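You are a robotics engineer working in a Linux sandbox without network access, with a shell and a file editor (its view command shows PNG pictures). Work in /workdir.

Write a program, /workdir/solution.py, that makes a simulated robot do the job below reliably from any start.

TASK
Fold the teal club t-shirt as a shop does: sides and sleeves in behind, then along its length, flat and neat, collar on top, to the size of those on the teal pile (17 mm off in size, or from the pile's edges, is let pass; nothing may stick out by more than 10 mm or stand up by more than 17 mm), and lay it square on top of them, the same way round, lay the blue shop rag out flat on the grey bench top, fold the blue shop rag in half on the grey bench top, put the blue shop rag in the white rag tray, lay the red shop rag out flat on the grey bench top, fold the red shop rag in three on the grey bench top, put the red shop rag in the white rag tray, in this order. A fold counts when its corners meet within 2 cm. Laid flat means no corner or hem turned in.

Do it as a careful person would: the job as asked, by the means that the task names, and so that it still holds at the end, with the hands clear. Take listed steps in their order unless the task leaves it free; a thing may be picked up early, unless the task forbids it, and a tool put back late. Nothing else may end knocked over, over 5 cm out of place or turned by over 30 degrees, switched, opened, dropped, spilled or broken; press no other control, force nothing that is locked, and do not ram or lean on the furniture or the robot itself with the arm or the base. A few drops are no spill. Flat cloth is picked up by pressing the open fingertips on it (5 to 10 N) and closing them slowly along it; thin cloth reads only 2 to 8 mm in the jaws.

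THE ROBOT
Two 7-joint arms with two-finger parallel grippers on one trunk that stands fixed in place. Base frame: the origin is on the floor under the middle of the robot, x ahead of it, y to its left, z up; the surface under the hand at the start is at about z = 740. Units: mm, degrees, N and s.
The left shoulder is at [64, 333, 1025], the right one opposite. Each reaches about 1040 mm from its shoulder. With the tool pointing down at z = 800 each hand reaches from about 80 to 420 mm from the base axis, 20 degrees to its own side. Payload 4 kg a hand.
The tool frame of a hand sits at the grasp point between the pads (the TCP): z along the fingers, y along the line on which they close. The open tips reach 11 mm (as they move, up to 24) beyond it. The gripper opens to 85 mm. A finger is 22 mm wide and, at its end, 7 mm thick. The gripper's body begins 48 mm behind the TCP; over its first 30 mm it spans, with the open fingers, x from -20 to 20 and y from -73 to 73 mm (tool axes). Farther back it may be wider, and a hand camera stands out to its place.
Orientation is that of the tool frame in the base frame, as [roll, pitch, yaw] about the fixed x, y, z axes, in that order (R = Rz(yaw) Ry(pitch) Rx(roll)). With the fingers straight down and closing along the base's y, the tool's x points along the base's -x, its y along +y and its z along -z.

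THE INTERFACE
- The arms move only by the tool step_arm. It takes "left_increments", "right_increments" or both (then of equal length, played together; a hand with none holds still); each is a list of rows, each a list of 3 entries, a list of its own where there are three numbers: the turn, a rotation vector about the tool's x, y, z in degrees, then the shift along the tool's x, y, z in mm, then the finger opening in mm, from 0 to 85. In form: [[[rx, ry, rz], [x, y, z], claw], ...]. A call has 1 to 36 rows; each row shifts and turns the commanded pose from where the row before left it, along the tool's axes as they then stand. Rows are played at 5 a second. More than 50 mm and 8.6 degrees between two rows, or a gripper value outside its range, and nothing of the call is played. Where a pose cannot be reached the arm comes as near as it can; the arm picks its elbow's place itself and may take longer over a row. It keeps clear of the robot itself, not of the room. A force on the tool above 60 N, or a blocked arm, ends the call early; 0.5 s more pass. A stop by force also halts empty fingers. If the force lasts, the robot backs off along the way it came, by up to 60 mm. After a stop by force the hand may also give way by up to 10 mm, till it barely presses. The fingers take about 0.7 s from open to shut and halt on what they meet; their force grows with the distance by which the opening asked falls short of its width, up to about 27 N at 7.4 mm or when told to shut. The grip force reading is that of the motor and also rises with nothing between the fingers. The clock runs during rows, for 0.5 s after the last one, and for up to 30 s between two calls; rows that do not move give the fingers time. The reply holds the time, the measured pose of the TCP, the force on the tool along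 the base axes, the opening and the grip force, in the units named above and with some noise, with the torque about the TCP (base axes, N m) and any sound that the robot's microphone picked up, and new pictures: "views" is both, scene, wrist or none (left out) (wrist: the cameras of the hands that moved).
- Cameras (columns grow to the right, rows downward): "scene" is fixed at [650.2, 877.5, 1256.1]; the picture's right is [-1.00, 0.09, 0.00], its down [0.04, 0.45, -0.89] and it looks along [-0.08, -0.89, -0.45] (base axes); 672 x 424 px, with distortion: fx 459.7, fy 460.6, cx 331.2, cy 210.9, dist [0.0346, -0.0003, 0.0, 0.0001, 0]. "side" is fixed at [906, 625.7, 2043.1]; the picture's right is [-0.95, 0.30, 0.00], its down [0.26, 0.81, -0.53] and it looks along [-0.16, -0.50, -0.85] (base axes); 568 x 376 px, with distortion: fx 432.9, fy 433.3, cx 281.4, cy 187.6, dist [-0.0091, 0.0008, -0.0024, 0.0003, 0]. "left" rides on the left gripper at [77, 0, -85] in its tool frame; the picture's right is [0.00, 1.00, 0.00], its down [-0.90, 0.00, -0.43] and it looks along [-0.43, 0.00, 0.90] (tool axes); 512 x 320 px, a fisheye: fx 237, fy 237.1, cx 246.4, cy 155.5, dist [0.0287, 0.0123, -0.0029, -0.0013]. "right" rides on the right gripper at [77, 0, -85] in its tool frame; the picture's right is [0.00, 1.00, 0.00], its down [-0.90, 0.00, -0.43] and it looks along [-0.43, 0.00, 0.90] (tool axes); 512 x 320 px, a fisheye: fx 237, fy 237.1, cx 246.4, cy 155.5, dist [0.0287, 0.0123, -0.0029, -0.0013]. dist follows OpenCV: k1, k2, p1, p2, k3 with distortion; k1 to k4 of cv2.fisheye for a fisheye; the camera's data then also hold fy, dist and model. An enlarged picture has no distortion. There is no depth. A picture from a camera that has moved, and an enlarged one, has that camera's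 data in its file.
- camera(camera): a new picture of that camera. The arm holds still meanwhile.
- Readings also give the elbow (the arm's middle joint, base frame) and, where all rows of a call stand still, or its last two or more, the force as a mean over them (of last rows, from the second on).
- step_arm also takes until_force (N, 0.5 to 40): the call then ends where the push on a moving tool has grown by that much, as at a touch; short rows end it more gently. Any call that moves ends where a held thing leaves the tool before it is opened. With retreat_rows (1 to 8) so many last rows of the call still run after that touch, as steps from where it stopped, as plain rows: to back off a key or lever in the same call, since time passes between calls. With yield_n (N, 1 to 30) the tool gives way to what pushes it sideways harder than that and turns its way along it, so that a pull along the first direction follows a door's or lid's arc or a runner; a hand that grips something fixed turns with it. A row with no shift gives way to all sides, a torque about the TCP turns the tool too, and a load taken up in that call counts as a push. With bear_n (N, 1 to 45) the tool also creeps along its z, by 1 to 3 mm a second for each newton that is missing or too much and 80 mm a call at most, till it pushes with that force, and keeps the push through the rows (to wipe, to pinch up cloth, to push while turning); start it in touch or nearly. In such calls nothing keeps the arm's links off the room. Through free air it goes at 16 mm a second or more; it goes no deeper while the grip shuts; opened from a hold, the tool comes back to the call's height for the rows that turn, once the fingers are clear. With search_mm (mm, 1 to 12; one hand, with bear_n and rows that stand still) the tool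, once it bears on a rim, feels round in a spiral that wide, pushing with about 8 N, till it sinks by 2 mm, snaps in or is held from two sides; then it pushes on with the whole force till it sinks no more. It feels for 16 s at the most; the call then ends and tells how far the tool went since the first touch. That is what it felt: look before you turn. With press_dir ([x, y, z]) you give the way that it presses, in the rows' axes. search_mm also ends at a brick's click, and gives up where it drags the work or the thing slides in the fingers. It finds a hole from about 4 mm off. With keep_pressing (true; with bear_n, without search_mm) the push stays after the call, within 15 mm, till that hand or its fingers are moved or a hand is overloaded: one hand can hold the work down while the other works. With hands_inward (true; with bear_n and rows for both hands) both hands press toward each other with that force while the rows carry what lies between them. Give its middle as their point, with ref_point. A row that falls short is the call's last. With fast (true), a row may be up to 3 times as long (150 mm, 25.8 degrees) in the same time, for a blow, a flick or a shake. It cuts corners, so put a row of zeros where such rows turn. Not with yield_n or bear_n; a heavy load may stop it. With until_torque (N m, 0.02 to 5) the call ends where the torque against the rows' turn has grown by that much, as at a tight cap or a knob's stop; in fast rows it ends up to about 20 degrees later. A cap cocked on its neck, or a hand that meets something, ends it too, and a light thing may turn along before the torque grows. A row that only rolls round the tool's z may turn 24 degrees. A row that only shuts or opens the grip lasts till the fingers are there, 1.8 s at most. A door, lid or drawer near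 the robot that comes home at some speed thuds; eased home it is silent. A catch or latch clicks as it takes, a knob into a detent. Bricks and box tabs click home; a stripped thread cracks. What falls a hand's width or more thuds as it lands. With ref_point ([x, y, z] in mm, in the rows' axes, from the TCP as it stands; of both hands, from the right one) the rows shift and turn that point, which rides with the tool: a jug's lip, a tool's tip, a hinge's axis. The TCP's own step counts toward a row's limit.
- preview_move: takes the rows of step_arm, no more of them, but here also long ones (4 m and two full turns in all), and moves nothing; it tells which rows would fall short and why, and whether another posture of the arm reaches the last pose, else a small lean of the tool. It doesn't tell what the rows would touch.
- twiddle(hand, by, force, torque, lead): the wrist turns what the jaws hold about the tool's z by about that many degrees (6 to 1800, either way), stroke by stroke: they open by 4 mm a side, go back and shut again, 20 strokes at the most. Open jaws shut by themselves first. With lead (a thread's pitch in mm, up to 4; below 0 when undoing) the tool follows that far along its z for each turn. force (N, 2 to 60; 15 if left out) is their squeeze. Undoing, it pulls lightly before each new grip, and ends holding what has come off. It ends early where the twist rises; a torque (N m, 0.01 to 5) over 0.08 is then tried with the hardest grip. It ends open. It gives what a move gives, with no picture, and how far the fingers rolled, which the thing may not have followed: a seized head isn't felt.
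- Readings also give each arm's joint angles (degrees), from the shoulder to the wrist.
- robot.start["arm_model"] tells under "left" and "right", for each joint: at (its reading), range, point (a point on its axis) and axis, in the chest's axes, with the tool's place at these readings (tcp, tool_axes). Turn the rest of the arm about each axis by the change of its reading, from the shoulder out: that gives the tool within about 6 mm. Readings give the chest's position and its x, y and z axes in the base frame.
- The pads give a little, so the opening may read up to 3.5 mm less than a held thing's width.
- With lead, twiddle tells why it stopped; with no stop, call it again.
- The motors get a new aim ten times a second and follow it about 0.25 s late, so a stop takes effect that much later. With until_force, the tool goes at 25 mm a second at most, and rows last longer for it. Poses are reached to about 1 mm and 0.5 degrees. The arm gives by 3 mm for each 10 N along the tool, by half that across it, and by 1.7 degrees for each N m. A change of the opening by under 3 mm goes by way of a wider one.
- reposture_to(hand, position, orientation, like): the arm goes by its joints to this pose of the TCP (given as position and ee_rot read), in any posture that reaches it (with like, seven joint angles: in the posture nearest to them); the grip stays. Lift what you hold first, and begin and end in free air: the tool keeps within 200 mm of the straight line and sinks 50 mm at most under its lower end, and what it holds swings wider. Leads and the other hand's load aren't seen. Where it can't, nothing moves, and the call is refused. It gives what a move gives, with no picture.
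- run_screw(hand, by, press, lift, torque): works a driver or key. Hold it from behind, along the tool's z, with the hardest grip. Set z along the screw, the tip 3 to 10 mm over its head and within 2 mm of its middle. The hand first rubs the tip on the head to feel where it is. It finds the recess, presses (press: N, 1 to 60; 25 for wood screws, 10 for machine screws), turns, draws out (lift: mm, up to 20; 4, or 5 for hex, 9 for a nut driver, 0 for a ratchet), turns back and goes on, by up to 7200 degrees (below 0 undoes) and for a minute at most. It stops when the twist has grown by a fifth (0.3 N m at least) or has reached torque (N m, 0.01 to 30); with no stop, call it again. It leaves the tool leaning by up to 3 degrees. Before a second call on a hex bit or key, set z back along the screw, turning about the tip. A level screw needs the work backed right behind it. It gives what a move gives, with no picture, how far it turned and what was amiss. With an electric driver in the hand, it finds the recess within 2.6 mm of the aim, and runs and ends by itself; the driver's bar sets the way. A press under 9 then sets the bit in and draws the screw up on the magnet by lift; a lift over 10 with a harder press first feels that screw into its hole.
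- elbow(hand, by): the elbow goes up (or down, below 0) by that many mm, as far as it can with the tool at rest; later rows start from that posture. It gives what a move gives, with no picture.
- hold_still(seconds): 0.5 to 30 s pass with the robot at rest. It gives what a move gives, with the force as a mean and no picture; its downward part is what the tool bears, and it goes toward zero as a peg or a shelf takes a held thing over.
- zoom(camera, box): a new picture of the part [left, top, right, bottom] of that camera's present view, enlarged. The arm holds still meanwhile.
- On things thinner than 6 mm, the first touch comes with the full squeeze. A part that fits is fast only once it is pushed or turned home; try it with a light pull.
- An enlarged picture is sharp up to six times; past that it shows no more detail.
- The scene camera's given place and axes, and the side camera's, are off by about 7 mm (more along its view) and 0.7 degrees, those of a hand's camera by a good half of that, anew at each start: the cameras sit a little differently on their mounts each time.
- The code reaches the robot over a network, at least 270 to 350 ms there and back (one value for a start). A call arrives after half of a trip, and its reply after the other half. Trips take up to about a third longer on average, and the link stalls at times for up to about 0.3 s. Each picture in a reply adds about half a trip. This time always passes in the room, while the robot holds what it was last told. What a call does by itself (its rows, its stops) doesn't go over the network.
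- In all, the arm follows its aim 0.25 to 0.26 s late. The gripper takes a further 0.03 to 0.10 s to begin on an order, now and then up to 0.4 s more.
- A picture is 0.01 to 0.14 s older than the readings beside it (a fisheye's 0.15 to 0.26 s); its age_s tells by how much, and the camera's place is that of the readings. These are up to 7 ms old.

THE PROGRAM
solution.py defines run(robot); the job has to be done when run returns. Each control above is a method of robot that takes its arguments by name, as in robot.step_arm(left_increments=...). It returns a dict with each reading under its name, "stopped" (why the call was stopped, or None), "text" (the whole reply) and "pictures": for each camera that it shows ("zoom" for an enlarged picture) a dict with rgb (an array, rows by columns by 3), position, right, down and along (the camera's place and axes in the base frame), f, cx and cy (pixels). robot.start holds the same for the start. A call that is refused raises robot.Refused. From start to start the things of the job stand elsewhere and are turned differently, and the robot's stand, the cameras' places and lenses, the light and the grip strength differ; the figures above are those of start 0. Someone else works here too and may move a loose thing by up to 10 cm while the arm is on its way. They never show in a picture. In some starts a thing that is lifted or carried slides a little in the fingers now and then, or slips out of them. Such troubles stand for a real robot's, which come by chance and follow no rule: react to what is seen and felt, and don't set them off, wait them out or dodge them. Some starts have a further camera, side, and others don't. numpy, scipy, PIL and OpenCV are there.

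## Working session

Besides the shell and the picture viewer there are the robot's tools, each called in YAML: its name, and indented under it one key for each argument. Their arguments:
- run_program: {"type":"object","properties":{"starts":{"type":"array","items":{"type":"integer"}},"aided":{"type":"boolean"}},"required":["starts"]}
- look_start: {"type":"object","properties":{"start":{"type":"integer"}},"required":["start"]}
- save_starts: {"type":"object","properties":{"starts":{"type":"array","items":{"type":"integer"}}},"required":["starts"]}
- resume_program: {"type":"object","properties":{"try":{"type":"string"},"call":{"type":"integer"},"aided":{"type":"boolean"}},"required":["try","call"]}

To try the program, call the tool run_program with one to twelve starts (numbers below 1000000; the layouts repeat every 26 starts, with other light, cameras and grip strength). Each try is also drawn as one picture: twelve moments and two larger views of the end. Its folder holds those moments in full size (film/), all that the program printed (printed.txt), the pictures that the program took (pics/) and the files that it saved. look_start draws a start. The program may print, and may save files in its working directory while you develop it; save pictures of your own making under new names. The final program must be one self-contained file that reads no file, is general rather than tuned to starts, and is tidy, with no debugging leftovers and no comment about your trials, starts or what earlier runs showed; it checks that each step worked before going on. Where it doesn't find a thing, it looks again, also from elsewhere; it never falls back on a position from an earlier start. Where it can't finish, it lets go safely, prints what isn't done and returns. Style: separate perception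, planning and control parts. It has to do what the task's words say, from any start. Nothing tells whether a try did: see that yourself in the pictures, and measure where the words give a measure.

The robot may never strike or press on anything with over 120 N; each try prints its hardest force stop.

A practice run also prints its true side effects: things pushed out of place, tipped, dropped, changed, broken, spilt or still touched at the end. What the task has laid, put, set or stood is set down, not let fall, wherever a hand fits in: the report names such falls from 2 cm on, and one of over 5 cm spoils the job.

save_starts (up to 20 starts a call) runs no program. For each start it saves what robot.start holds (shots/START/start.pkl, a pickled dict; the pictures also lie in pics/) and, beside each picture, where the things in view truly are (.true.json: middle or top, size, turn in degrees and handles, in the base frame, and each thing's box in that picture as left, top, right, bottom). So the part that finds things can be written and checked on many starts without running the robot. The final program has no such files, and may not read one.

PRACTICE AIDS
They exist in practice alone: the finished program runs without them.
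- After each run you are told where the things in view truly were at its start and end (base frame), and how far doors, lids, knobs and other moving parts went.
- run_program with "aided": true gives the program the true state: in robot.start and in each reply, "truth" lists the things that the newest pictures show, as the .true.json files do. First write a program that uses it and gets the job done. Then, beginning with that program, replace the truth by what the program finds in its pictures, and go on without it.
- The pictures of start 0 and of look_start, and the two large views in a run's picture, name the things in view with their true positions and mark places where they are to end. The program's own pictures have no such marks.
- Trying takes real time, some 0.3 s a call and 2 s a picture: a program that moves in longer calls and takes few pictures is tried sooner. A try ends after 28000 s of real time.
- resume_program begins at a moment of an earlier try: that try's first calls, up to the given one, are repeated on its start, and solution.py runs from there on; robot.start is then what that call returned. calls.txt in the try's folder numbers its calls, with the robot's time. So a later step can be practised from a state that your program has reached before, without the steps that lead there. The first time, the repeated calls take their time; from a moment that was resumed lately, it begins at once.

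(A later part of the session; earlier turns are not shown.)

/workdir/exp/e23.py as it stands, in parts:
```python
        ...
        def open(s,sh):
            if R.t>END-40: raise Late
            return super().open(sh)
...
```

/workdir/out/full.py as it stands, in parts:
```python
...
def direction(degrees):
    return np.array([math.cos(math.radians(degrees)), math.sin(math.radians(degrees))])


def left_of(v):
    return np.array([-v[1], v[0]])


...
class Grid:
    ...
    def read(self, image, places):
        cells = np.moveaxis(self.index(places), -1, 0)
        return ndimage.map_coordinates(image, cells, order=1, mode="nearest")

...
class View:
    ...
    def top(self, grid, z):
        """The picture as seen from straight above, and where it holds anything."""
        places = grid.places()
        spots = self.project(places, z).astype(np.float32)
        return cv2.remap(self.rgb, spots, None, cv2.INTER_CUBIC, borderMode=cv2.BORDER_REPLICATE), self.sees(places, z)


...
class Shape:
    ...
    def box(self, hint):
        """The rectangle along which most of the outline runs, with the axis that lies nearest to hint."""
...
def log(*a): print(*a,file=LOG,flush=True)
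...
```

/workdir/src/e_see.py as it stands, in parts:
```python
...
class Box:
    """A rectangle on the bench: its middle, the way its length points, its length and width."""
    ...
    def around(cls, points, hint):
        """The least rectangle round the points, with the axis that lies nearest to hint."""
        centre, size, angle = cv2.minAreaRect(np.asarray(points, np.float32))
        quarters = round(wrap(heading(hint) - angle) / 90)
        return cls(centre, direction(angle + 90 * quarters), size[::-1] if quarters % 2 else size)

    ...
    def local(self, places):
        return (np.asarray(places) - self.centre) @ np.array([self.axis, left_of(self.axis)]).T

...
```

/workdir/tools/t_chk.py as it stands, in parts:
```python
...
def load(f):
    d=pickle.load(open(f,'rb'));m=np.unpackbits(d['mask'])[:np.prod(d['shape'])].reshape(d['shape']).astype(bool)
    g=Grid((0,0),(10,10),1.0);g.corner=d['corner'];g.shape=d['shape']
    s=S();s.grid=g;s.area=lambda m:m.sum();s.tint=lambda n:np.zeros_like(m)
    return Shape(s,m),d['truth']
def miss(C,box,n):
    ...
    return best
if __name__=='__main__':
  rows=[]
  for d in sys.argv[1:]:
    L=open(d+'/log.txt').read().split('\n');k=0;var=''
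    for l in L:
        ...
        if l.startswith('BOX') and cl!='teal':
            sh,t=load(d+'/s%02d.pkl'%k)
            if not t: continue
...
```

```bash
cd /workdir; cat tools/seq.py; cat tools/t_rc.py; ls runs/043_start2; cat runs/043_start2/printed.txt | head
```

```text
import sys,pickle,cv2,numpy as np
# seq.py scale run:start:a-b[,c] ...  one row each
sc=float(sys.argv[1]);R=[]
for a in sys.argv[2:]:
    ims=[]
    for part in a.split('+'):
        r,s,ns=part.split(':');N=[]
        for p in ns.split(','):
            q=[int(v) for v in p.split('-')];N+=range(q[0],q[-1]+1)
        for n in N:
            d=pickle.load(open(f'runs/{r}_start{s}/s{n:02d}.pkl','rb'));im=cv2.imdecode(d['colours'],1)
            m=np.unpackbits(d['mask'])[:np.prod(d['shape'])].reshape(d['shape']);ys,xs=np.nonzero(m)
            im=im[max(ys.min()-12,0):ys.max()+12,max(xs.min()-12,0):xs.max()+12]
            im=cv2.resize(im,None,fx=sc,fy=sc,interpolation=cv2.INTER_AREA if sc<1 else cv2.INTER_CUBIC);im=np.clip(im*1.3,0,255).astype(np.uint8)
            t=d['truth'];cv2.putText(im,'%s:%d'%(s,n)+(' h%d'%(t['top_z']-740) if t else ''),(2,12),0,0.45,(0,255,255),1);ims.append(im)
    H=max(i.shape[0] for i in ims);R.append(np.hstack([np.pad(i,((0,H-i.shape[0]),(0,2),(0,0))) for i in ims]))
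W=max(r.shape[1] for r in R)
im=np.vstack([np.pad(r,((0,2),(0,W-r.shape[1]),(0,0))) for r in R]);cv2.imwrite('out/c.png',im);print(im.shape)
import sys,glob,re;sys.path.insert(0,'tools');from load import load;load(globals());from shape import stored
sc=float(sys.argv[1]);ims=[]
for a in sys.argv[2:]:
    r,s,n=a.split(':');sh,d=stored(globals(),f'runs/{r}_start{s}/s{int(n):02d}.pkl');t=d['truth'];im=cv2.imdecode(d['colours'],1)
    b=Box.around(sh.rim,(1,0));b=sh.box(b.axis if b.size[0]<b.size[1]+30 else left_of(b.axis))
    X,Y=np.meshgrid(np.arange(b.size[0]/2+16,-b.size[0]/2-16,-1/sc),np.arange(155,-155,-1/sc),indexing='ij');P=b.centre+X[...,None]*b.axis+Y[...,None]*left_of(b.axis)
    o=np.clip(cv2.remap(im,sh.grid.index(P)[...,::-1].astype(np.float32),None,cv2.INTER_CUBIC)*1.5,0,255).astype(np.uint8)
    if t:
        for c in t['own_corners']:
            l=b.local(c[:2]);p=(int((155-l[1])*sc),int((b.size[0]/2+16-l[0])*sc));cv2.circle(o,p,3,(0,255,0),-1);cv2.putText(o,'%d'%(c[2]-740),(p[0]+(4 if p[0]<200 else -24),p[1]+14),0,0.45,(0,255,255),1)
    cv2.putText(o,a,(int(120*sc),14),0,0.5,(0,255,255),1);ims.append(o)
k=int(2000/ims[0].shape[1]);R=[]
for i in range(0,len(ims),k):
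    r=ims[i:i+k];H=max(x.shape[0] for x in r);R.append(np.hstack([np.pad(x,((0,H-x.shape[0]),(0,2),(0,0))) for x in r]))
W=max(r.shape[1] for r in R);cv2.imwrite('out/c.png',np.vstack([np.pad(r,((0,2),(0,W-r.shape[1]),(0,0))) for r in R]))
calls.txt
film
film.png
log.txt
o01.jpg
o02.jpg
o03.jpg
o04.jpg
o05.jpg
o06.jpg
o07.jpg
o08.jpg
o09.jpg
o10.jpg
o11.jpg
o12.jpg
o13.jpg
o14.jpg
o15.jpg
o16.jpg
o17.jpg
o18.jpg
o19.jpg
o20.jpg
o21.jpg
o22.jpg
o23.jpg
o24.jpg
o25.jpg
o26.jpg
o27.jpg
o28.jpg
o29.jpg
o30.jpg
o31.jpg
o32.jpg
o33.jpg
o34.jpg
o35.jpg
o36.jpg
o37.jpg
pics
printed.txt
s01.pkl
s02.pkl
s03.pkl
s04.pkl
s05.pkl
s06.pkl
s07.pkl
s08.pkl
s09.pkl
s10.pkl
s11.pkl
s12.pkl
s13.pkl
s14.pkl
s15.pkl
s16.pkl
s17.pkl
s18.pkl
s19.pkl
s20.pkl
s21.pkl
s22.pkl
s23.pkl
s24.pkl
s25.pkl
s26.pkl
s27.pkl
s28.pkl
s29.pkl
s30.pkl
s31.pkl
s32.pkl
s33.pkl
s34.pkl
s35.pkl
s36.pkl
s37.pkl
solution.py
```

```bash
cd /workdir; python3 tools/t_rc.py 1.6 043:15:10 043:3:10 043:1:9 043:14:10 043:2:9 043:5:14 043:19:15 043:0:26 043:9:12 043:7:20 043:0:14 043:7:16 043:3:17 043:3:22 043:9:9 043:11:21
```

```text
(no output)
```

View /workdir/out/c.png

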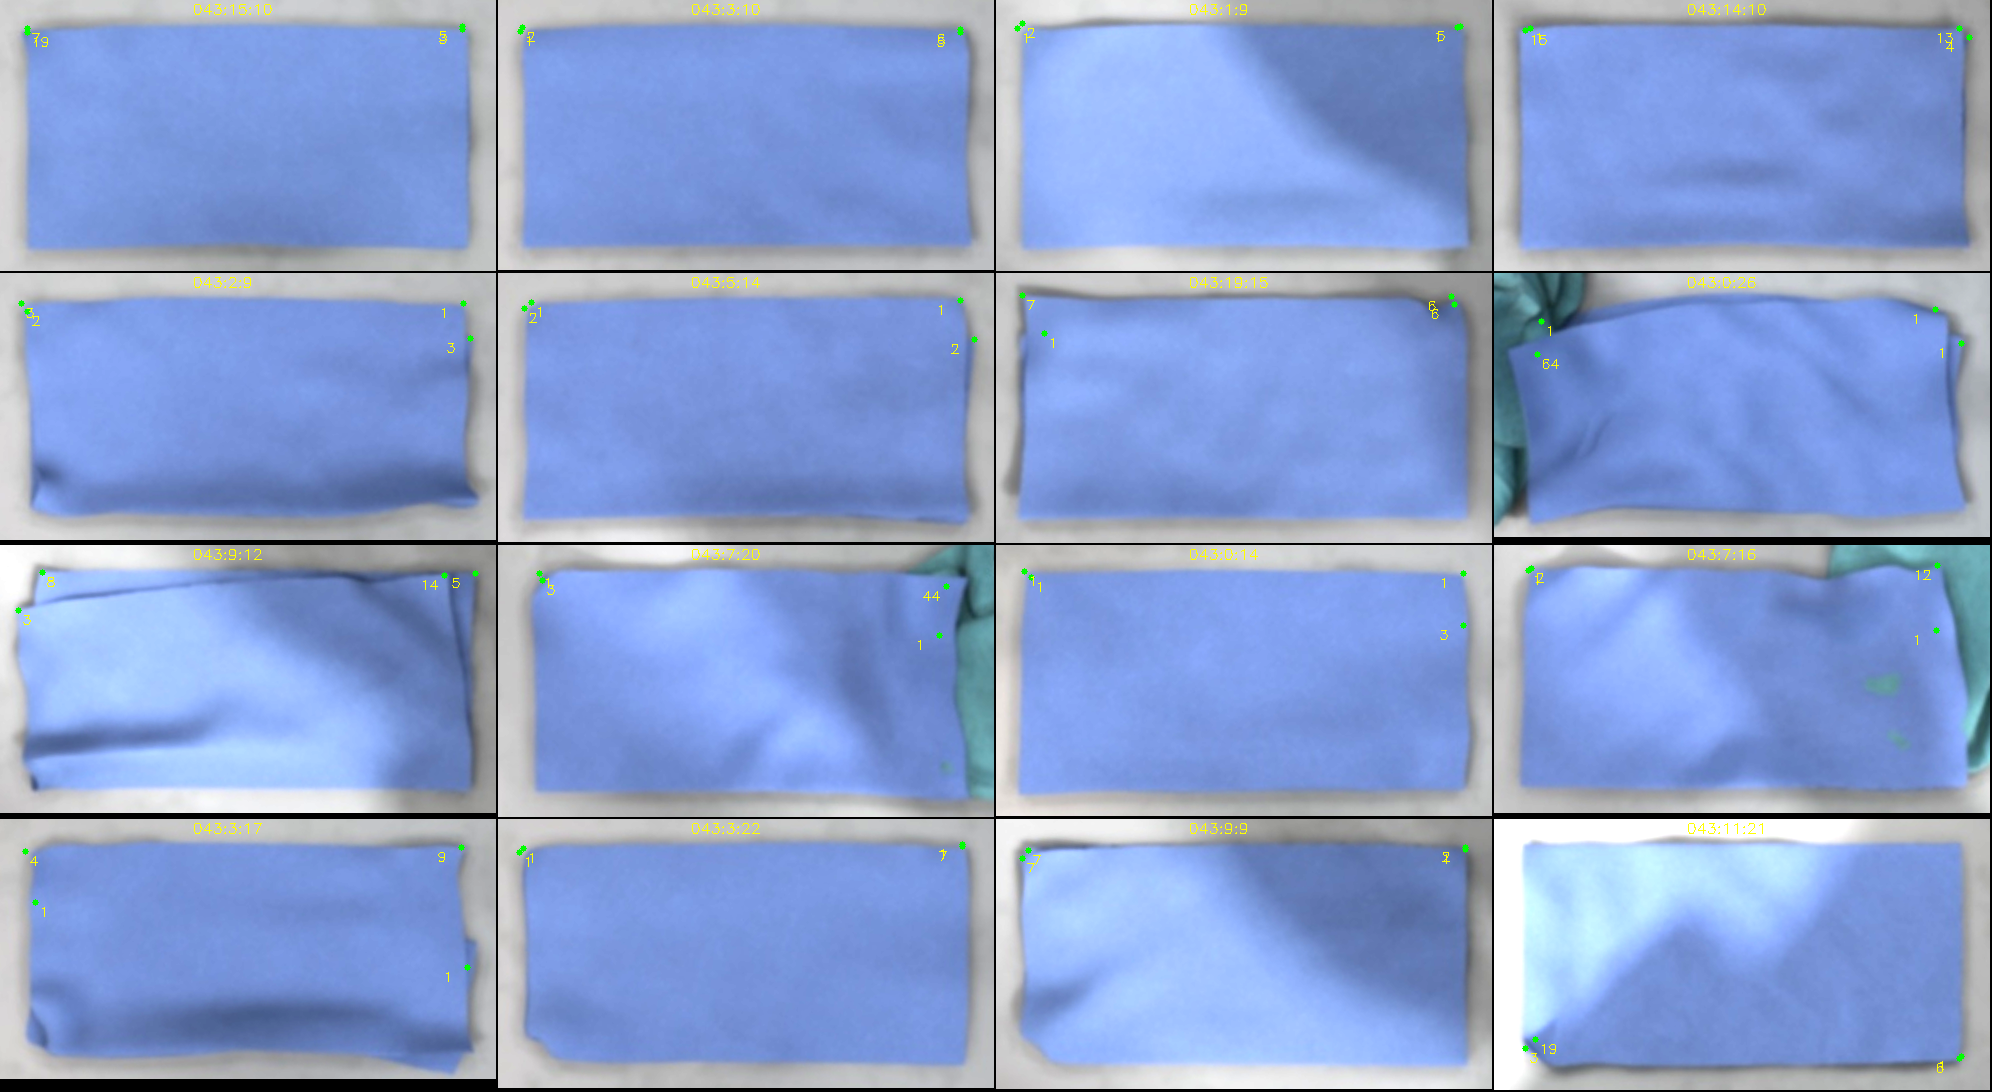

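```bash
cd /workdir; python3 tools/t_rc.py 1.6 043:19:22 043:1:15 043:9:33 043:15:18 043:8:31 043:2:15 043:1:27 043:1:21 043:7:31 043:1:18 043:7:25 043:1:24 043:3:38 043:15:32  043:2:16 043:19:23 043:9:34 043:1:28 043:3:39; cp out/c.png out/c1.png;  python3 tools/t_rc.py 1.6 043:15:11 043:3:11 043:19:16 043:14:11 043:2:10 043:1:10 043:8:10 043:9:13 043:0:27 043:5:11 043:3:23 043:2:32 043:5:15 043:0:15 043:7:21 043:11:22
```

```text
(no output)
```

View /workdir/out/c1.png

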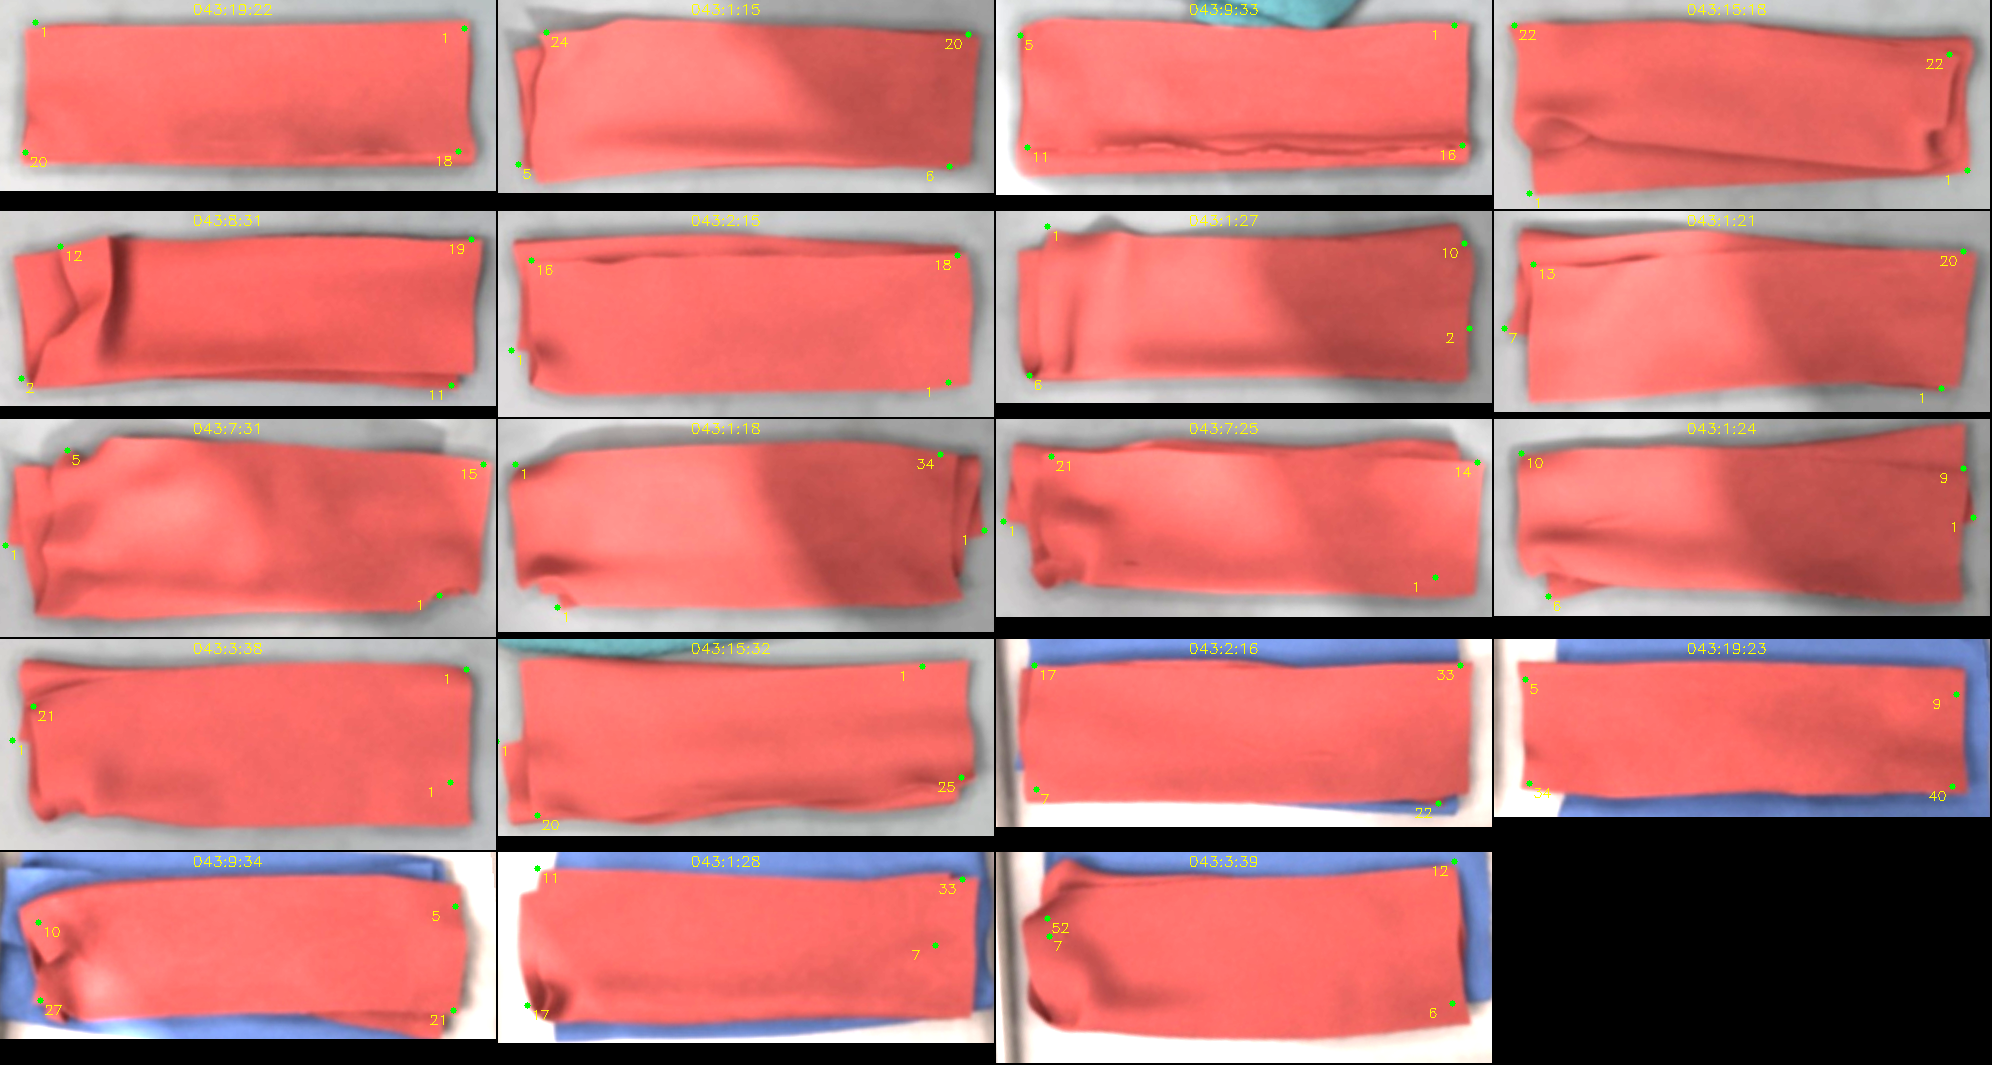

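View /workdir/out/c.png

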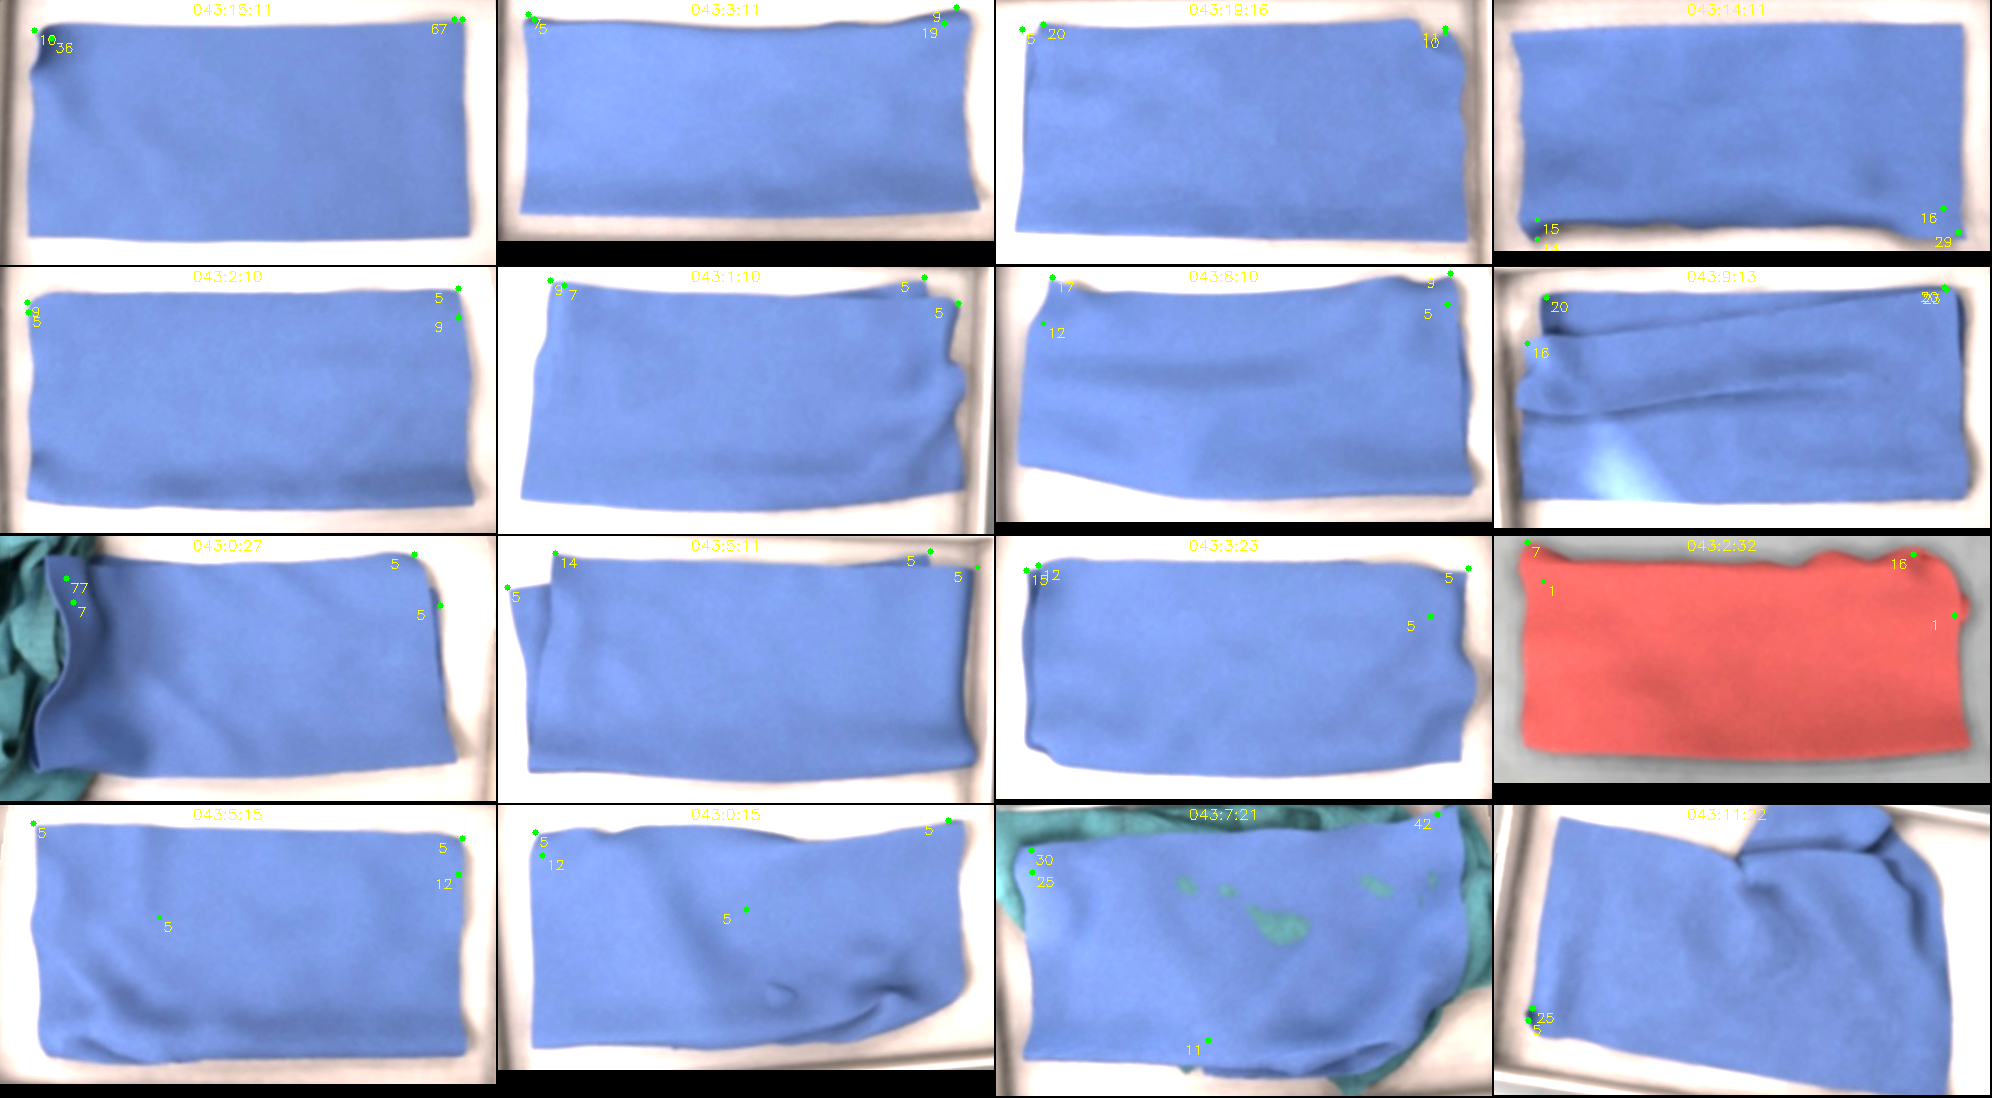

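```bash
cd /workdir; cat > tools/t_fold.py <<'E'
import sys;sys.argv=[sys.argv[0]]+sys.argv[1:];exec(open('/workdir/tools/t_chk.py').read().split("if __name__")[0])
rows=[]
for d in sys.argv[1:]:
    L=open(d+'/log.txt').read().split('\n');k=0;var='';info=[]
    for l in L:
        if l.startswith('VAR'): var=l[4:];info=[];k0=k
        if l.startswith('LOOK'): k=int(l.split()[1]);cl=l.split()[2]
        if l.startswith('PLAN'): info=[re.sub(r'\s+',' ',' '.join(re.findall(r'([lr]) \[.*?\] (\[.*?\])',l)[0]+re.findall(r'([lr]) \[.*?\] (\[.*?\])',l)[-1])).replace('.','')] if '->' in l else info
        if l[:5] in('AGAIN','PINCH','LAID ','UPRIG'): info.append(l.replace('INCHED','').replace('AID','').replace('GAIN','').replace("'",''))
        if l.startswith('BOX') and cl!='teal':
            sh,t=load(d+'/s%02d.pkl'%k)
            if not t: continue
            n=int(var[1]);b=Box.around(sh.rim,(1,0));b=sh.box(b.axis if b.size[0]<b.size[1] else left_of(b.axis))
            t0=load(d+'/s%02d.pkl'%k0)[1]
            rows.append((var[:2],miss(np.array(t['own_corners'])[:,:2],b,n),d.split('start')[1],k,var,np.array(t0['own_corners'])[:,2]-740 if t0 else '',' '.join(info)))
for r in sorted(rows,key=lambda r:r[:2]): print('%3.0f'%r[1],*r[2:])
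E
python3 tools/t_fold.py runs/043_start*
```

```text
  2 15 10 F2.0 [16.  2.  1.  1.] l [92 -0 0] r [272 0 -0] P 2.6 2.4 L 2.6 2.4
  2 3 10 F2.0 [ 1.  4.  1. 24.] l [91 -0 0] r [271 0 -0] P 2.3 2.3 L 2.3 2.3
  4 3 22 F2.0 [4. 9. 9. 1.] l [95 -0 0] r [275 0 -0] P 2.3 2.3 L 2.3 2.3
  4 1 9 F2.0 [5. 2. 1. 1.] l [85 0 0] r [265 -0 0] P 2.5 2.3 L 2.5 2.3
  5 8 9 F2.0 [1. 1. 1. 8.] l [89 0 0] r [269 -0 0] P 2.5 2.4 L 2.5 2.4
  6 9 9 F2.0 [1. 1. 1. 9.] l [83 0 0] r [263 -0 0] P 2.2 5.2 L 2.2 2.3
  8 5 10 F2.0 [ 1.  1. 10. 14.] l [93 -0 0] r [273 0 -0] P 2.4 2.8 L 2.4 2.8
  9 14 10 F2.0 [ 2. 10.  9.  5.] l [95 -0 0] r [275 0 -0] P 2.4 2.4 L 2.4 2.4
  9 11 21 F2.0 [ 1. 16.  1. 11.] l [178 0 0] r [178 0 0] P 2.5 2.5 L 2.5 2.5
 12 2 31 F2.0 [ 8.  4.  9. 16.] l [92 -0 0] r [272 0 -0] P 2.4 2.2 L 2.4 2.2
 22 2 9 F2.0 [1. 1. 1. 1.] l [91 -0 0] r [271 0 -0] P 3.3 2.6 L 2.6 2.6
 26 5 14 F2.0 [ 1.  1.  1. 14.] l [89 0 0] r [269 -0 0] P 2.6 2.6 L 2.6 2.6
 27 19 15 F2.0 [ 4. 13.  1.  3.] l [272 0 -0] r [272 0 -0] P 2.4 2.3 L 2.4 2.3
 27 0 26 F2.0 [49.  1.  2.  1.] l [94 -0 0] r [274 0 -0] A [(left, 1.6)] P 8.7 2.5 L 2.5 2.5
 28 9 12 F2.0 [ 1. 13.  6.  2.] l [86 0 0] r [266 -0 0] P 5.6 2.4 L 1.9 2.4
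 31 7 20 F2.0 [ 1.  1.  5. 12.] l [92 -0 0] r [272 0 -0] P 2.6 7.2 L 2.6 6.8
 32 0 14 F2.0 [10.  1.  1.  1.] l [87 0 0] r [267 -0 0] P 2.4 2.3 L 2.4 2.3
 40 7 16 F2.0 [15.  1. 11.  8.] l [96 -0 0] r [276 0 -0] P 2.2 6.4 L 2.2 5.4
 75 3 17 F2.0 [10. 14. 13.  3.] l [86 0 0] r [266 -0 0] P 2.6 2.6 L 2.6 2.6
 11 19 22 F3.1 [1. 3. 1. 1.] r [270 0 0] l [90 0 0] P 5.8 2.3 L 2.6 2.3
 12 1 15 F3.1 [ 1.  3. 11. 13.] l [93 -0 0] r [273 0 -0] P 5.8 2.4 L 2.0 2.4
 15 9 33 F3.1 [12.  1. 11.  1.] r [270 0 0] l [90 0 0] P 2.5 6.0 L 2.5 2.4
 15 15 18 F3.0 [ 1. 14. 20.  1.] l [91 -0 0] r [271 0 -0] P 5.9 6.1 L 2.1 1.9
 20 8 31 F3.0 [ 2.  1.  1. 13.] l [89 0 0] r [269 -0 0] P 6.6 7.7 L 2.8 2.4
 25 2 15 F3.0 [1. 1. 2. 2.] l [89 0 0] r [269 -0 0] P 3.3 2.4 L 2.4 2.4
 32 1 27 F3.1 [ 1. 14. 12.  1.] l [90 0 0] r [270 -0 0] A [(right, 1.1)] P 7.2 2.5 L 2.2 2.5
 37 1 21 F3.1 [ 1.  1. 14.  7.] l [88 0 0] r [268 -0 0] A [(left, 1.8)] P 2.6 2.0 L 2.6 1.7
 38 7 31 F3.1 [ 3.  7.  9. 11.] l [84 0 0] r [264 -0 0] A [(left, 0.0)] P 3.2 1.9 L 2.4 1.9
 44 1 18 F3.1 [1. 9. 1. 1.] l [89 0 0] r [269 -0 0] A [(right, 1.3)] P 6.4 2.4 L 2.1 2.4
 45 7 25 F3.1 [3. 1. 1. 4.] l [92 -0 0] r [272 0 -0] P 2.2 2.3 L 2.2 2.3
 46 1 24 F3.1 [ 9.  1.  1. 18.] l [92 -0 0] r [272 0 -0] A [(right, 1.7)] P 6.1 2.5 L 1.9 2.5
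 49 3 38 F3.1 [ 1. 15.  8.  7.] l [94 -0 0] r [274 0 -0] A [(right, 0.0)] P 2.2 2.2 L 2.2 2.2
 52 15 32 F3.0 [1. 1. 8. 5.] r [272 0 0] l [92 0 0] A [(left, 1.5)] P 2.3 2.4 L 2.3 2.4
 12 15 11 T2.2.tray [19.  7.  3.  5.] l [182 0 -3] r [182 -0 3] P 3.8 6.9 L 3.8 6.9
 13 3 11 T2.1.tray [5. 6. 2. 1.] l [91 -3 -0] r [271 -3 15] P 3.2 3.8 L 3.2 3.8
 13 19 16 T2.0.tray [7. 1. 6. 6.] l [181 0 -3] r [181 -0 3] P 6.4 3.6 L 5.8 3.6
 18 14 11 T2.1.tray [ 4. 13. 15.  1.] l [275 -3 -0] r [275 -3 -0] P 3.6 3.8 L 3.3 4.1
 18 2 10 T2.0.tray [1. 3. 2. 3.] l [178 -0 -3] r [178 0 3] P 3.6 6.4 L 3.6 2.6
 27 1 10 T2.2.tray [5. 1. 1. 2.] l [175 -0 -3] r [175 0 3] P 6.3 3.7 L 4.8 3.0
 29 8 10 T2.1.tray [3. 1. 2. 8.] l [89 -3 0] r [89 -3 0] P 5.6 3.4 L 3.7 3.0
 31 9 13 T2.0.tray [ 3. 14.  5.  8.] l [174 -0 -3] r [174 0 3] P 3.5 4.0 L 3.5 2.3
 36 0 27 T2.2.tray [64.  1.  1.  1.] l [182 0 -3] r [182 -0 3] P 7.4 5.1 L 7.5 3.4
 37 5 11 T2.2.tray [ 2.  2. 15.  1.] l [194 0 -3] r [184 -0 3] P 7.0 6.5 L 2.8 6.5
 38 3 23 T2.0.tray [7. 1. 1. 1.] l [186 0 -3] r [186 -0 3] P 2.9 3.2 L 2.9 3.2
 46 2 32 T2.1.0 [10.  5.  1. 17.] l [93 -3 -0] r [93 -3 -0] P 3.3 3.1 L 3.3 3.1
 98 5 15 T2.0.tray [2. 1. 2. 1.] l [178 -0 -3] r [178 0 3] P 10.4 3.0 L 9.7 2.8
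139 0 15 T2.1.tray [1. 1. 1. 3.] l [86 -3 0] r [266 -2 15] P 2.9 2.6 L 2.9 2.6
201 7 21 T2.1.tray [44.  3.  1.  1.] l [92 -3 -0] r [272 -3 15] P 3.3 6.7 L 3.1 5.2
218 11 22 T2.0.tray [ 6. 19.  3.  1.] r [267 -3 0] l [267 3 -0] P 9.7 8.1 L 2.7 7.6
 14 2 16 T3.1.tray [18.  1.  1. 16.] l [86 -4 0] r [266 -3 15] P 2.7 4.7 L 2.7 5.2
 25 19 23 T3.1.tray [18.  1.  1. 20.] r [89 4 -0] l [89 4 -0] P 4.0 3.3 L 4.0 2.6
 31 9 34 T3.0.tray [ 5. 11. 16.  1.] r [180 -0 4] l [180 0 -4] P 2.7 3.6 L 2.2 3.5
 49 1 28 T3.2.tray [10.  2.  6.  1.] l [178 -0 -4] r [178 0 4] P 4.3 4.3 L 4.0 4.3
 60 3 39 T3.0.tray [ 1. 21.  1.  1.] l [183 0 -4] r [183 -0 4] P 7.8 6.1 L 7.8 2.3
 98 2 19 T3.1.tray [18.  1.  1. 16.] r [270 -0 -0] r [270 -0 -0] P 8.8 L 2.1
108 19 25 T3.1.tray [18.  1.  1. 20.] l [90 0 0] l [90 0 0] P 5.5 L 2.3
```

```bash
cd /workdir; cat > tools/t_tuck.py <<'E'
import sys;exec(open('/workdir/tools/t_chk.py').read().split("if __name__")[0])
# for each half fold: corner errors by layer, and each corner's pinch history
for d in sys.argv[1:]:
    L=open(d+'/log.txt').read().split('\n');k=0;var='';hist={};last=None
    for l in L:
        if l.startswith('VAR'): var=l[4:];k0=k
        if l.startswith('KIND'): kind=l.split()[1]
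        if l.startswith('LOOK'):
            k=int(l.split()[1]);cl=l.split()[2];last=None
            if cl!='teal':
                t=load(d+'/s%02d.pkl'%k)[1]
                if t: last=np.array(t['own_corners'])
        if l.startswith('PLAN') and last is not None and '->' in l:
            name=l.split()[1];name=kind[:2] if name in('lay','draw') else name[:2]
            for m in re.findall(r'[lr] \[(.*?)\] \[.*?\] ->',l):
                p=np.array([float(v) for v in m.split()]);dd=np.linalg.norm(last[:,:2]-p,axis=1)
                for i in np.nonzero(dd<40)[0]: hist.setdefault((cl,i),[]).append(name)
        if l.startswith('BOX') and cl!='teal' and var[:2]=='F2':
            sh,t=load(d+'/s%02d.pkl'%k);t0=load(d+'/s%02d.pkl'%k0)[1]
            if not t or not t0: continue
            ax=direction(float(l.split(']')[1].split()[0]));b=sh.box(ax);C=np.array(t['own_corners']);C0=np.array(t0['own_corners']);c=b.local(C[:,:2]);top=(C0[:,:2]-C0[:,:2].mean(0))@ax>0
            print(d[5:],k,'miss %.0f'%miss(C[:,:2],b,2))
            if miss(C[:,:2],b,2)>12 or 1:
              print('    '+' | '.join('%s (%d %d z%d) was z%d %s'%('top' if top[i] else 'bot',c[i,0]-b.size[0]/2,abs(c[i,1])-136,C[i,2]-740,C0[i,2]-740,','.join(hist.get((cl,i),[]))) for i in np.argsort(top)))
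E
python3 tools/t_tuck.py runs/043_start*; ls runs | sed 's/_.*//' | uniq -c | tr '\n' ' '
```

```text
      1 003       1 004       3 005       8 006       4 007      12 008      12 009       4 010      12 011       1 012       1 013       1 014       1 015       1 016       1 017       1 018      12 019      12 020      12 021      12 022      12 023       1 024       1 025      12 026       1 027       1 028       1 029       1 030       1 031       1 032       1 033       1 034       1 035       1 036       1 037       1 038       1 039       1 040       1 041       1 042      12 043 Traceback (most recent call last):
  File "/workdir/tools/t_tuck.py", line 14, in <module>
    name=l.split()[1];name=kind[:2] if name in('lay','draw') else name[:2]
                           ^^^^
NameError: name 'kind' is not defined
```

```bash
cd /workdir; sed -i "s/hist={};last=None/hist={};last=None;kind='dr'/" tools/t_tuck.py; python3 tools/t_tuck.py runs/043_start* runs/026_start* 2>&1 | paste - - | cut -c1-230
```

```text
043_start0 14 miss 32	    bot (-4 -2 z1) was z10 dr,en,he | bot (-34 1 z3) was z1 dr,he,ir | top (0 1 z1) was z1 dr | top (-1 1 z1) was z1 sl,en
043_start0 26 miss 27	    bot (-28 1 z1) was z2 sl,en,pu,un,dr,dr,en,dr,he | bot (-14 -10 z1) was z1 dr,he,ir,he | top (-35 -8 z64) was z49 dr,en,he,pu,un,dr,en,dr,sl | top (-6 -15 z1) was z1 dr,pu,un,ir
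043_start1 9 miss 4	    bot (0 -2 z1) was z2 he | bot (-1 5 z1) was z1 dr,he | top (0 0 z5) was z5 dr | top (1 2 z2) was z1 sl
043_start11 21 miss 9	    bot (-9 0 z3) was z1 en,dr,he,ov,he,ir | bot (-4 0 z1) was z11 he,ov,ir,ir | top (-3 0 z6) was z1 dr,en,dr | top (-15 -7 z19) was z16 dr,ir,ir,ir,ir,he,ir
043_start14 10 miss 9	    bot (-7 6 z4) was z2 he | bot (-2 -3 z1) was z5 dr,he | top (-1 0 z13) was z10 dr,ir | top (-2 0 z15) was z9 
043_start15 10 miss 2	    bot (-2 2 z7) was z2 he | bot (-2 -1 z3) was z1 dr,he | top (-4 2 z19) was z16 dr,sl | top (0 -1 z5) was z1 
043_start19 15 miss 27	    bot (-21 -11 z1) was z13 en,he,ir | bot (-3 -4 z6) was z1 he | top (1 2 z7) was z4 dr,sl | top (1 -6 z6) was z3 dr,dr,en
043_start2 9 miss 22	    bot (-24 3 z3) was z1 he | bot (-7 1 z2) was z1 he | top (-3 -1 z1) was z1  | top (-2 5 z3) was z1 dr,sl
043_start2 31 miss 12	    bot (-2 -5 z5) was z4 he,he | bot (-3 2 z1) was z9 he,he | top (-2 -1 z10) was z8 pu,sl,dr,dr,he | top (-4 -9 z17) was z16 dr,sl,pu,he,ir,ir,ir
043_start3 10 miss 2	    bot (-4 -1 z5) was z1  | bot (-3 4 z1) was z24 dr,he,ir | top (-2 -1 z6) was z4 pa | top (-1 3 z2) was z1 pa
043_start3 17 miss 75	    bot (-76 1 z1) was z14 pa,pu,un | bot (-36 -3 z1) was z13 pa,pu,un,he | top (-2 -2 z9) was z10 pu,un,he,ov | top (-4 2 z4) was z3 dr,he,ir,pu,un,he,he,ov,ir
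043_start3 22 miss 4	    bot (0 0 z1) was z9 pa,pu,un,ir,he | bot (-5 5 z1) was z9 pa,pu,un,he,he,ir | top (-1 0 z7) was z4 pu,un,he,ov,un,ir | top (-2 3 z1) was z1 dr,he,ir,pu,un,he,he,ov,ir,un,ir
043_start5 10 miss 8	    bot (-4 5 z2) was z1 he | bot (0 -3 z1) was z14 he | top (-3 0 z2) was z1 ir | top (-7 0 z15) was z10 
043_start5 14 miss 26	    bot (-25 6 z2) was z1 he,pu,un,he | bot (-2 -2 z1) was z14 he,pu,he | top (-1 -1 z1) was z1 ir,pu | top (-6 2 z2) was z1 pu,un
043_start7 16 miss 40	    bot (0 -2 z1) was z11 pa,he,ov | bot (-37 -14 z1) was z8 ir | top (2 -13 z12) was z15 pa,ir | top (1 -4 z2) was z1 dr,pa,ir,ir,he,ov,pa,ir
043_start7 20 miss 31	    bot (-1 -7 z1) was z5 pa,he,ov,un,he | bot (-40 -14 z1) was z12 ir,un,he | top (-9 -10 z44) was z1 pa,ir,un | top (-5 -9 z3) was z1 dr,pa,ir,ir,he,ov,pa,ir,un,ir
043_start8 9 miss 5	    bot (0 -1 z1) was z1 he | bot (-4 3 z2) was z1 he | top (1 1 z3) was z1  | top (0 0 z8) was z8 dr,ir
043_start9 9 miss 6	    bot (-2 2 z1) was z1  | bot (-3 -1 z7) was z1  | top (-1 2 z2) was z1 he | top (-8 2 z7) was z9 dr,he,ir
043_start9 12 miss 28	    bot (-2 5 z5) was z6 un,he | bot (-1 -7 z8) was z2 dr,he,ir,un,he | top (-24 7 z3) was z1 he,un | top (-3 -13 z14) was z13 un
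026_start0 17 miss 17	    bot (-137 0 z6) was z1 he,he,he | bot (-133 0 z14) was z13 he,he,he | top (-136 0 z6) was z1 dr,pa,he,he,he | top (-120 0 z12) was z1 dr,pa,he,he,he
026_start11 19 miss 15	    bot (-135 0 z14) was z2 dr | bot (-136 -4 z9) was z4 he | top (-134 0 z6) was z2 dr,dr,sl,dr,he | top (-129 -12 z8) was z17 dr,he,ir,ir
026_start11 30 miss 9	    bot (-134 -1 z13) was z11 dr,dr,sl,dr,he,un,he | bot (-134 -3 z11) was z6 dr,he,ir,ir,un,he,ir,ir,ir,ir | top (-133 5 z1) was z9 dr,he,he,ir | top (-135 -6 z6) was z6 he,un,he,he,ir
026_start15 16 miss 42	    bot (-133 9 z8) was z9 dr,dr,he | bot (-135 -13 z15) was z14 ir,ir,pa,ir | top (-101 11 z4) was z1 dr,dr,sl,pa | top (-124 -16 z1) was z12 he,ir,ir,ir
026_start15 29 miss 34	    bot (-132 -9 z54) was z19 dr,dr,sl,pa,he,he,he,ir | bot (-135 1 z4) was z1 he,ir,ir,ir,un,he,ir,he,ir,he,ir | top (-136 0 z3) was z6 dr,dr,he,un | top (-102 -24 z1) was z11 ir,ir,pa,ir,un,ir,ir,ir,ir,ir,
026_start3 10 miss 8	    bot (-132 -2 z4) was z3  | bot (-133 -4 z3) was z1 dr,sl,ir | top (-134 3 z1) was z1 sl,he | top (-134 0 z1) was z1 he
026_start3 19 miss 25	    bot (-134 -2 z2) was z1 he,ir,ir | bot (-134 -1 z17) was z2 ir | top (-132 0 z1) was z1 sl,he,pa | top (-111 -12 z6) was z1 dr,sl,ir,ir,ir,pa,ir,ir
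026_start7 15 miss 22	    bot (-138 1 z1) was z1  | bot (-135 -1 z7) was z1 dr,dr,ir,ir | top (-134 0 z6) was z2 he,he | top (-115 0 z1) was z7 dr,he,ir,ir,he,ir,ir
026_start7 22 miss 9	    bot (-133 0 z18) was z1 un | bot (-134 -3 z6) was z1 dr,dr,ir,ir,un,ir,ir | top (-132 0 z6) was z1 he,he,un,he | top (-128 -8 z15) was z9 dr,he,ir,ir,he,ir,ir,un,he,ir
```

```bash
cd /workdir; ls runs/043_start1/pics | head -40; ls runs/043_start1/pics | wc -l; grep -n "^LOOK\|^PLAN" runs/043_start1/log.txt | cut -c1-150 | head -30
```

```text
000_left.json
000_left.png
000_right.json
000_right.png
000_scene.json
000_scene.png
000_side.json
000_side.png
003_left.json
003_left.png
004_right.json
004_right.png
010_left.json
010_left.png
011_right.json
011_right.png
014_left.json
014_left.png
015_right.json
015_right.png
018_left.json
018_left.png
019_zoom.json
019_zoom.png
029_left.json
029_left.png
030_zoom.json
030_zoom.png
033_left.json
033_left.png
034_zoom.json
034_zoom.png
044_left.json
044_left.png
045_zoom.json
045_zoom.png
048_left.json
048_left.png
049_zoom.json
049_zoom.png
152
16:LOOK 1 blue t 29.2 area 26585 views 2 [[694.0, 435.0, 766.0], [668.0, 539.0, 741.0], [542.0, 518.0, 782.0], [592.0, 403.0, 742.0]] None open 0.32 t
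17:PLAN draw the blue rag out #14 l [706. 456.] [247.  -0.   0.] -> [800. 680.] [247.  19.   9.]
27:LOOK 2 blue t 58.2 area 24775 views 2 [[756.0, 685.0, 774.0], [837.0, 651.0, 742.0], [745.0, 503.0, 741.0], [692.0, 549.0, 750.0]] None open 0.33 t
31:LOOK 3 teal t 63.4 area 30385 views 2 [[420.0, 201.0, 741.0], [429.0, 129.0, 741.0], [327.0, 72.0, 741.0], [502.0, 178.0, 741.0]] [403.0, 38.0, 745
32:PLAN draw the teal t-shirt out #24 l [521. 193.] [121.  -0.   0.] -> [840. 220.] [121.  15.  -2.]
43:LOOK 4 teal t 89.0 area 61140 views 2 [[824.0, 84.0, 744.0], [761.0, -162.0, 742.0], [824.0, -133.0, 748.0], [858.0, 249.0, 741.0]] [887.0, 21.0, 7
47:LOOK 5 blue t 94.8 area 24259 views 2 [[756.0, 685.0, 774.0], [837.0, 651.0, 742.0], [745.0, 503.0, 741.0], [692.0, 549.0, 750.0]] None open 0.33 t
50:PLAN draw the blue rag out #35 l [742. 504.] [176.   0.   0.] -> [560. 200.] [176.   0.   0.]
65:LOOK 6 blue t 126.7 area 35137 views 2 [[486.0, 31.0, 745.0], [616.0, -109.0, 745.0], [496.0, 51.0, 764.0], [520.0, 231.0, 762.0]] None open 0.47 t
68:PLAN lay the blue rag out #46 r [514. -43.] [149.   0.   0.] -> [ 640. -110.] [150.   0.   0.] l [519. 240.] [208.   0.  -0.] -> [640. 150.] [209. 
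83:LOOK 7 blue t 159.5 area 39897 views 3 [[539.0, -74.0, 741.0], [644.0, -187.0, 741.0], [502.0, 52.0, 741.0], [654.0, 167.0, 750.0]] None open 0.55 
86:PLAN lay the blue rag out #57 l [508.  37.] [121.   0.   0.] -> [420. 163.] [90.  0.  0.] r [ 634. -176.] [301.   0.   0.] -> [420. -83.] [270.   0
104:LOOK 8 blue t 200.1 area 75139 views 2 [[626.0, -117.0, 745.0], [357.0, -88.0, 742.0], [386.0, 182.0, 741.0], [654.0, 156.0, 741.0]] None open 1.0
109:PLAN fold the blue rag #70 l [535. 153.] [85.  0.  0.] -> [374. 167.] [85. 19.  3.] r [512. -96.] [265.  -0.   0.] -> [352. -82.] [265.  30.  -3.]
123:LOOK 9 blue t 242.8 area 38229 views 2 [[469.0, -102.0, 745.0], [469.0, -100.0, 741.0], [492.0, 174.0, 741.0], [495.0, 171.0, 742.0]] None open 0.
128:PLAN put the blue rag in the tray #83 l [468. 173.] [175.  -0.  -3.] -> [ 374. -201.] [184.   0.   0.] r [ 444. -101.] [175.   0.   3.] -> [ 387. 
141:LOOK 10 blue t 277.0 area 35566 views 2 [[418.0, -444.0, 745.0], [432.0, -421.0, 745.0], [401.0, -198.0, 747.0], [403.0, -189.0, 749.0]] None open
147:LOOK 11 red t 281.1 area 17108 views 2 [[575.0, -344.0, 741.0], [520.0, -306.0, 761.0], [517.0, -348.0, 768.0], [706.0, -402.0, 752.0]] None open 
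150:PLAN draw the red rag out #96 r [ 703. -402.] [252.  -0.   0.] -> [560. 200.] [252.   4.   4.]
160:LOOK 12 red t 310.6 area 35733 views 2 [[543.0, -3.0, 742.0], [536.0, -108.0, 741.0], [604.0, 23.0, 751.0], [548.0, 216.0, 773.0]] None open 0.48 
163:PLAN lay the red rag out #103 r [628. -34.] [217.  -0.   0.] -> [ 640. -110.] [201.   0.   0.] l [549. 239.] [180.  -0.   0.] -> [640. 150.] [163.
178:LOOK 13 red t 344.2 area 54547 views 3 [[597.0, -85.0, 742.0], [551.0, -177.0, 741.0], [444.0, 78.0, 741.0], [655.0, 160.0, 756.0]] None open 0.73
181:PLAN lay the red rag out #114 l [449.  62.] [113.   0.   0.] -> [420. 162.] [90.  0.  0.] r [ 543. -163.] [293.   0.   0.] -> [420. -82.] [270.   
199:LOOK 14 red t 379.2 area 74295 views 2 [[642.0, -81.0, 741.0], [372.0, -98.0, 743.0], [367.0, 172.0, 751.0], [624.0, 186.0, 753.0]] None open 0.99
204:PLAN fold the red rag #127 l [561. 171.] [93. -0.  0.] -> [385. 163.] [93. 25.  4.] r [573. -77.] [273.   0.  -0.] -> [396. -85.] [273.  22.  12.]
214:LOOK 15 red t 404.4 area 25283 views 2 [[457.0, -102.0, 760.0], [375.0, -87.0, 746.0], [386.0, 182.0, 745.0], [468.0, 162.0, 764.0]] None open 0.3
218:PLAN lay the red rag out #134 l [469. 142.] [268.  -0.   0.] -> [420. 145.] [270.   0.   0.] r [462. -68.] [268.  -0.   0.] -> [420. -65.] [270.  
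232:LOOK 16 red t 431.4 area 62653 views 2 [[455.0, -78.0, 777.0], [655.0, -103.0, 742.0], [657.0, 171.0, 741.0], [456.0, 161.0, 754.0]] None open 0.8
235:PLAN lay the red rag out #144 l [656. 155.] [90.  0.  0.] -> [640. 162.] [91.  0.  0.] r [652. -89.] [270.  -0.   0.] -> [640. -82.] [271.   0.   
251:LOOK 17 red t 470.5 area 74865 views 3 [[408.0, -95.0, 741.0], [680.0, -101.0, 749.0], [685.0, 173.0, 741.0], [417.0, 174.0, 741.0]] None open 1.0
```

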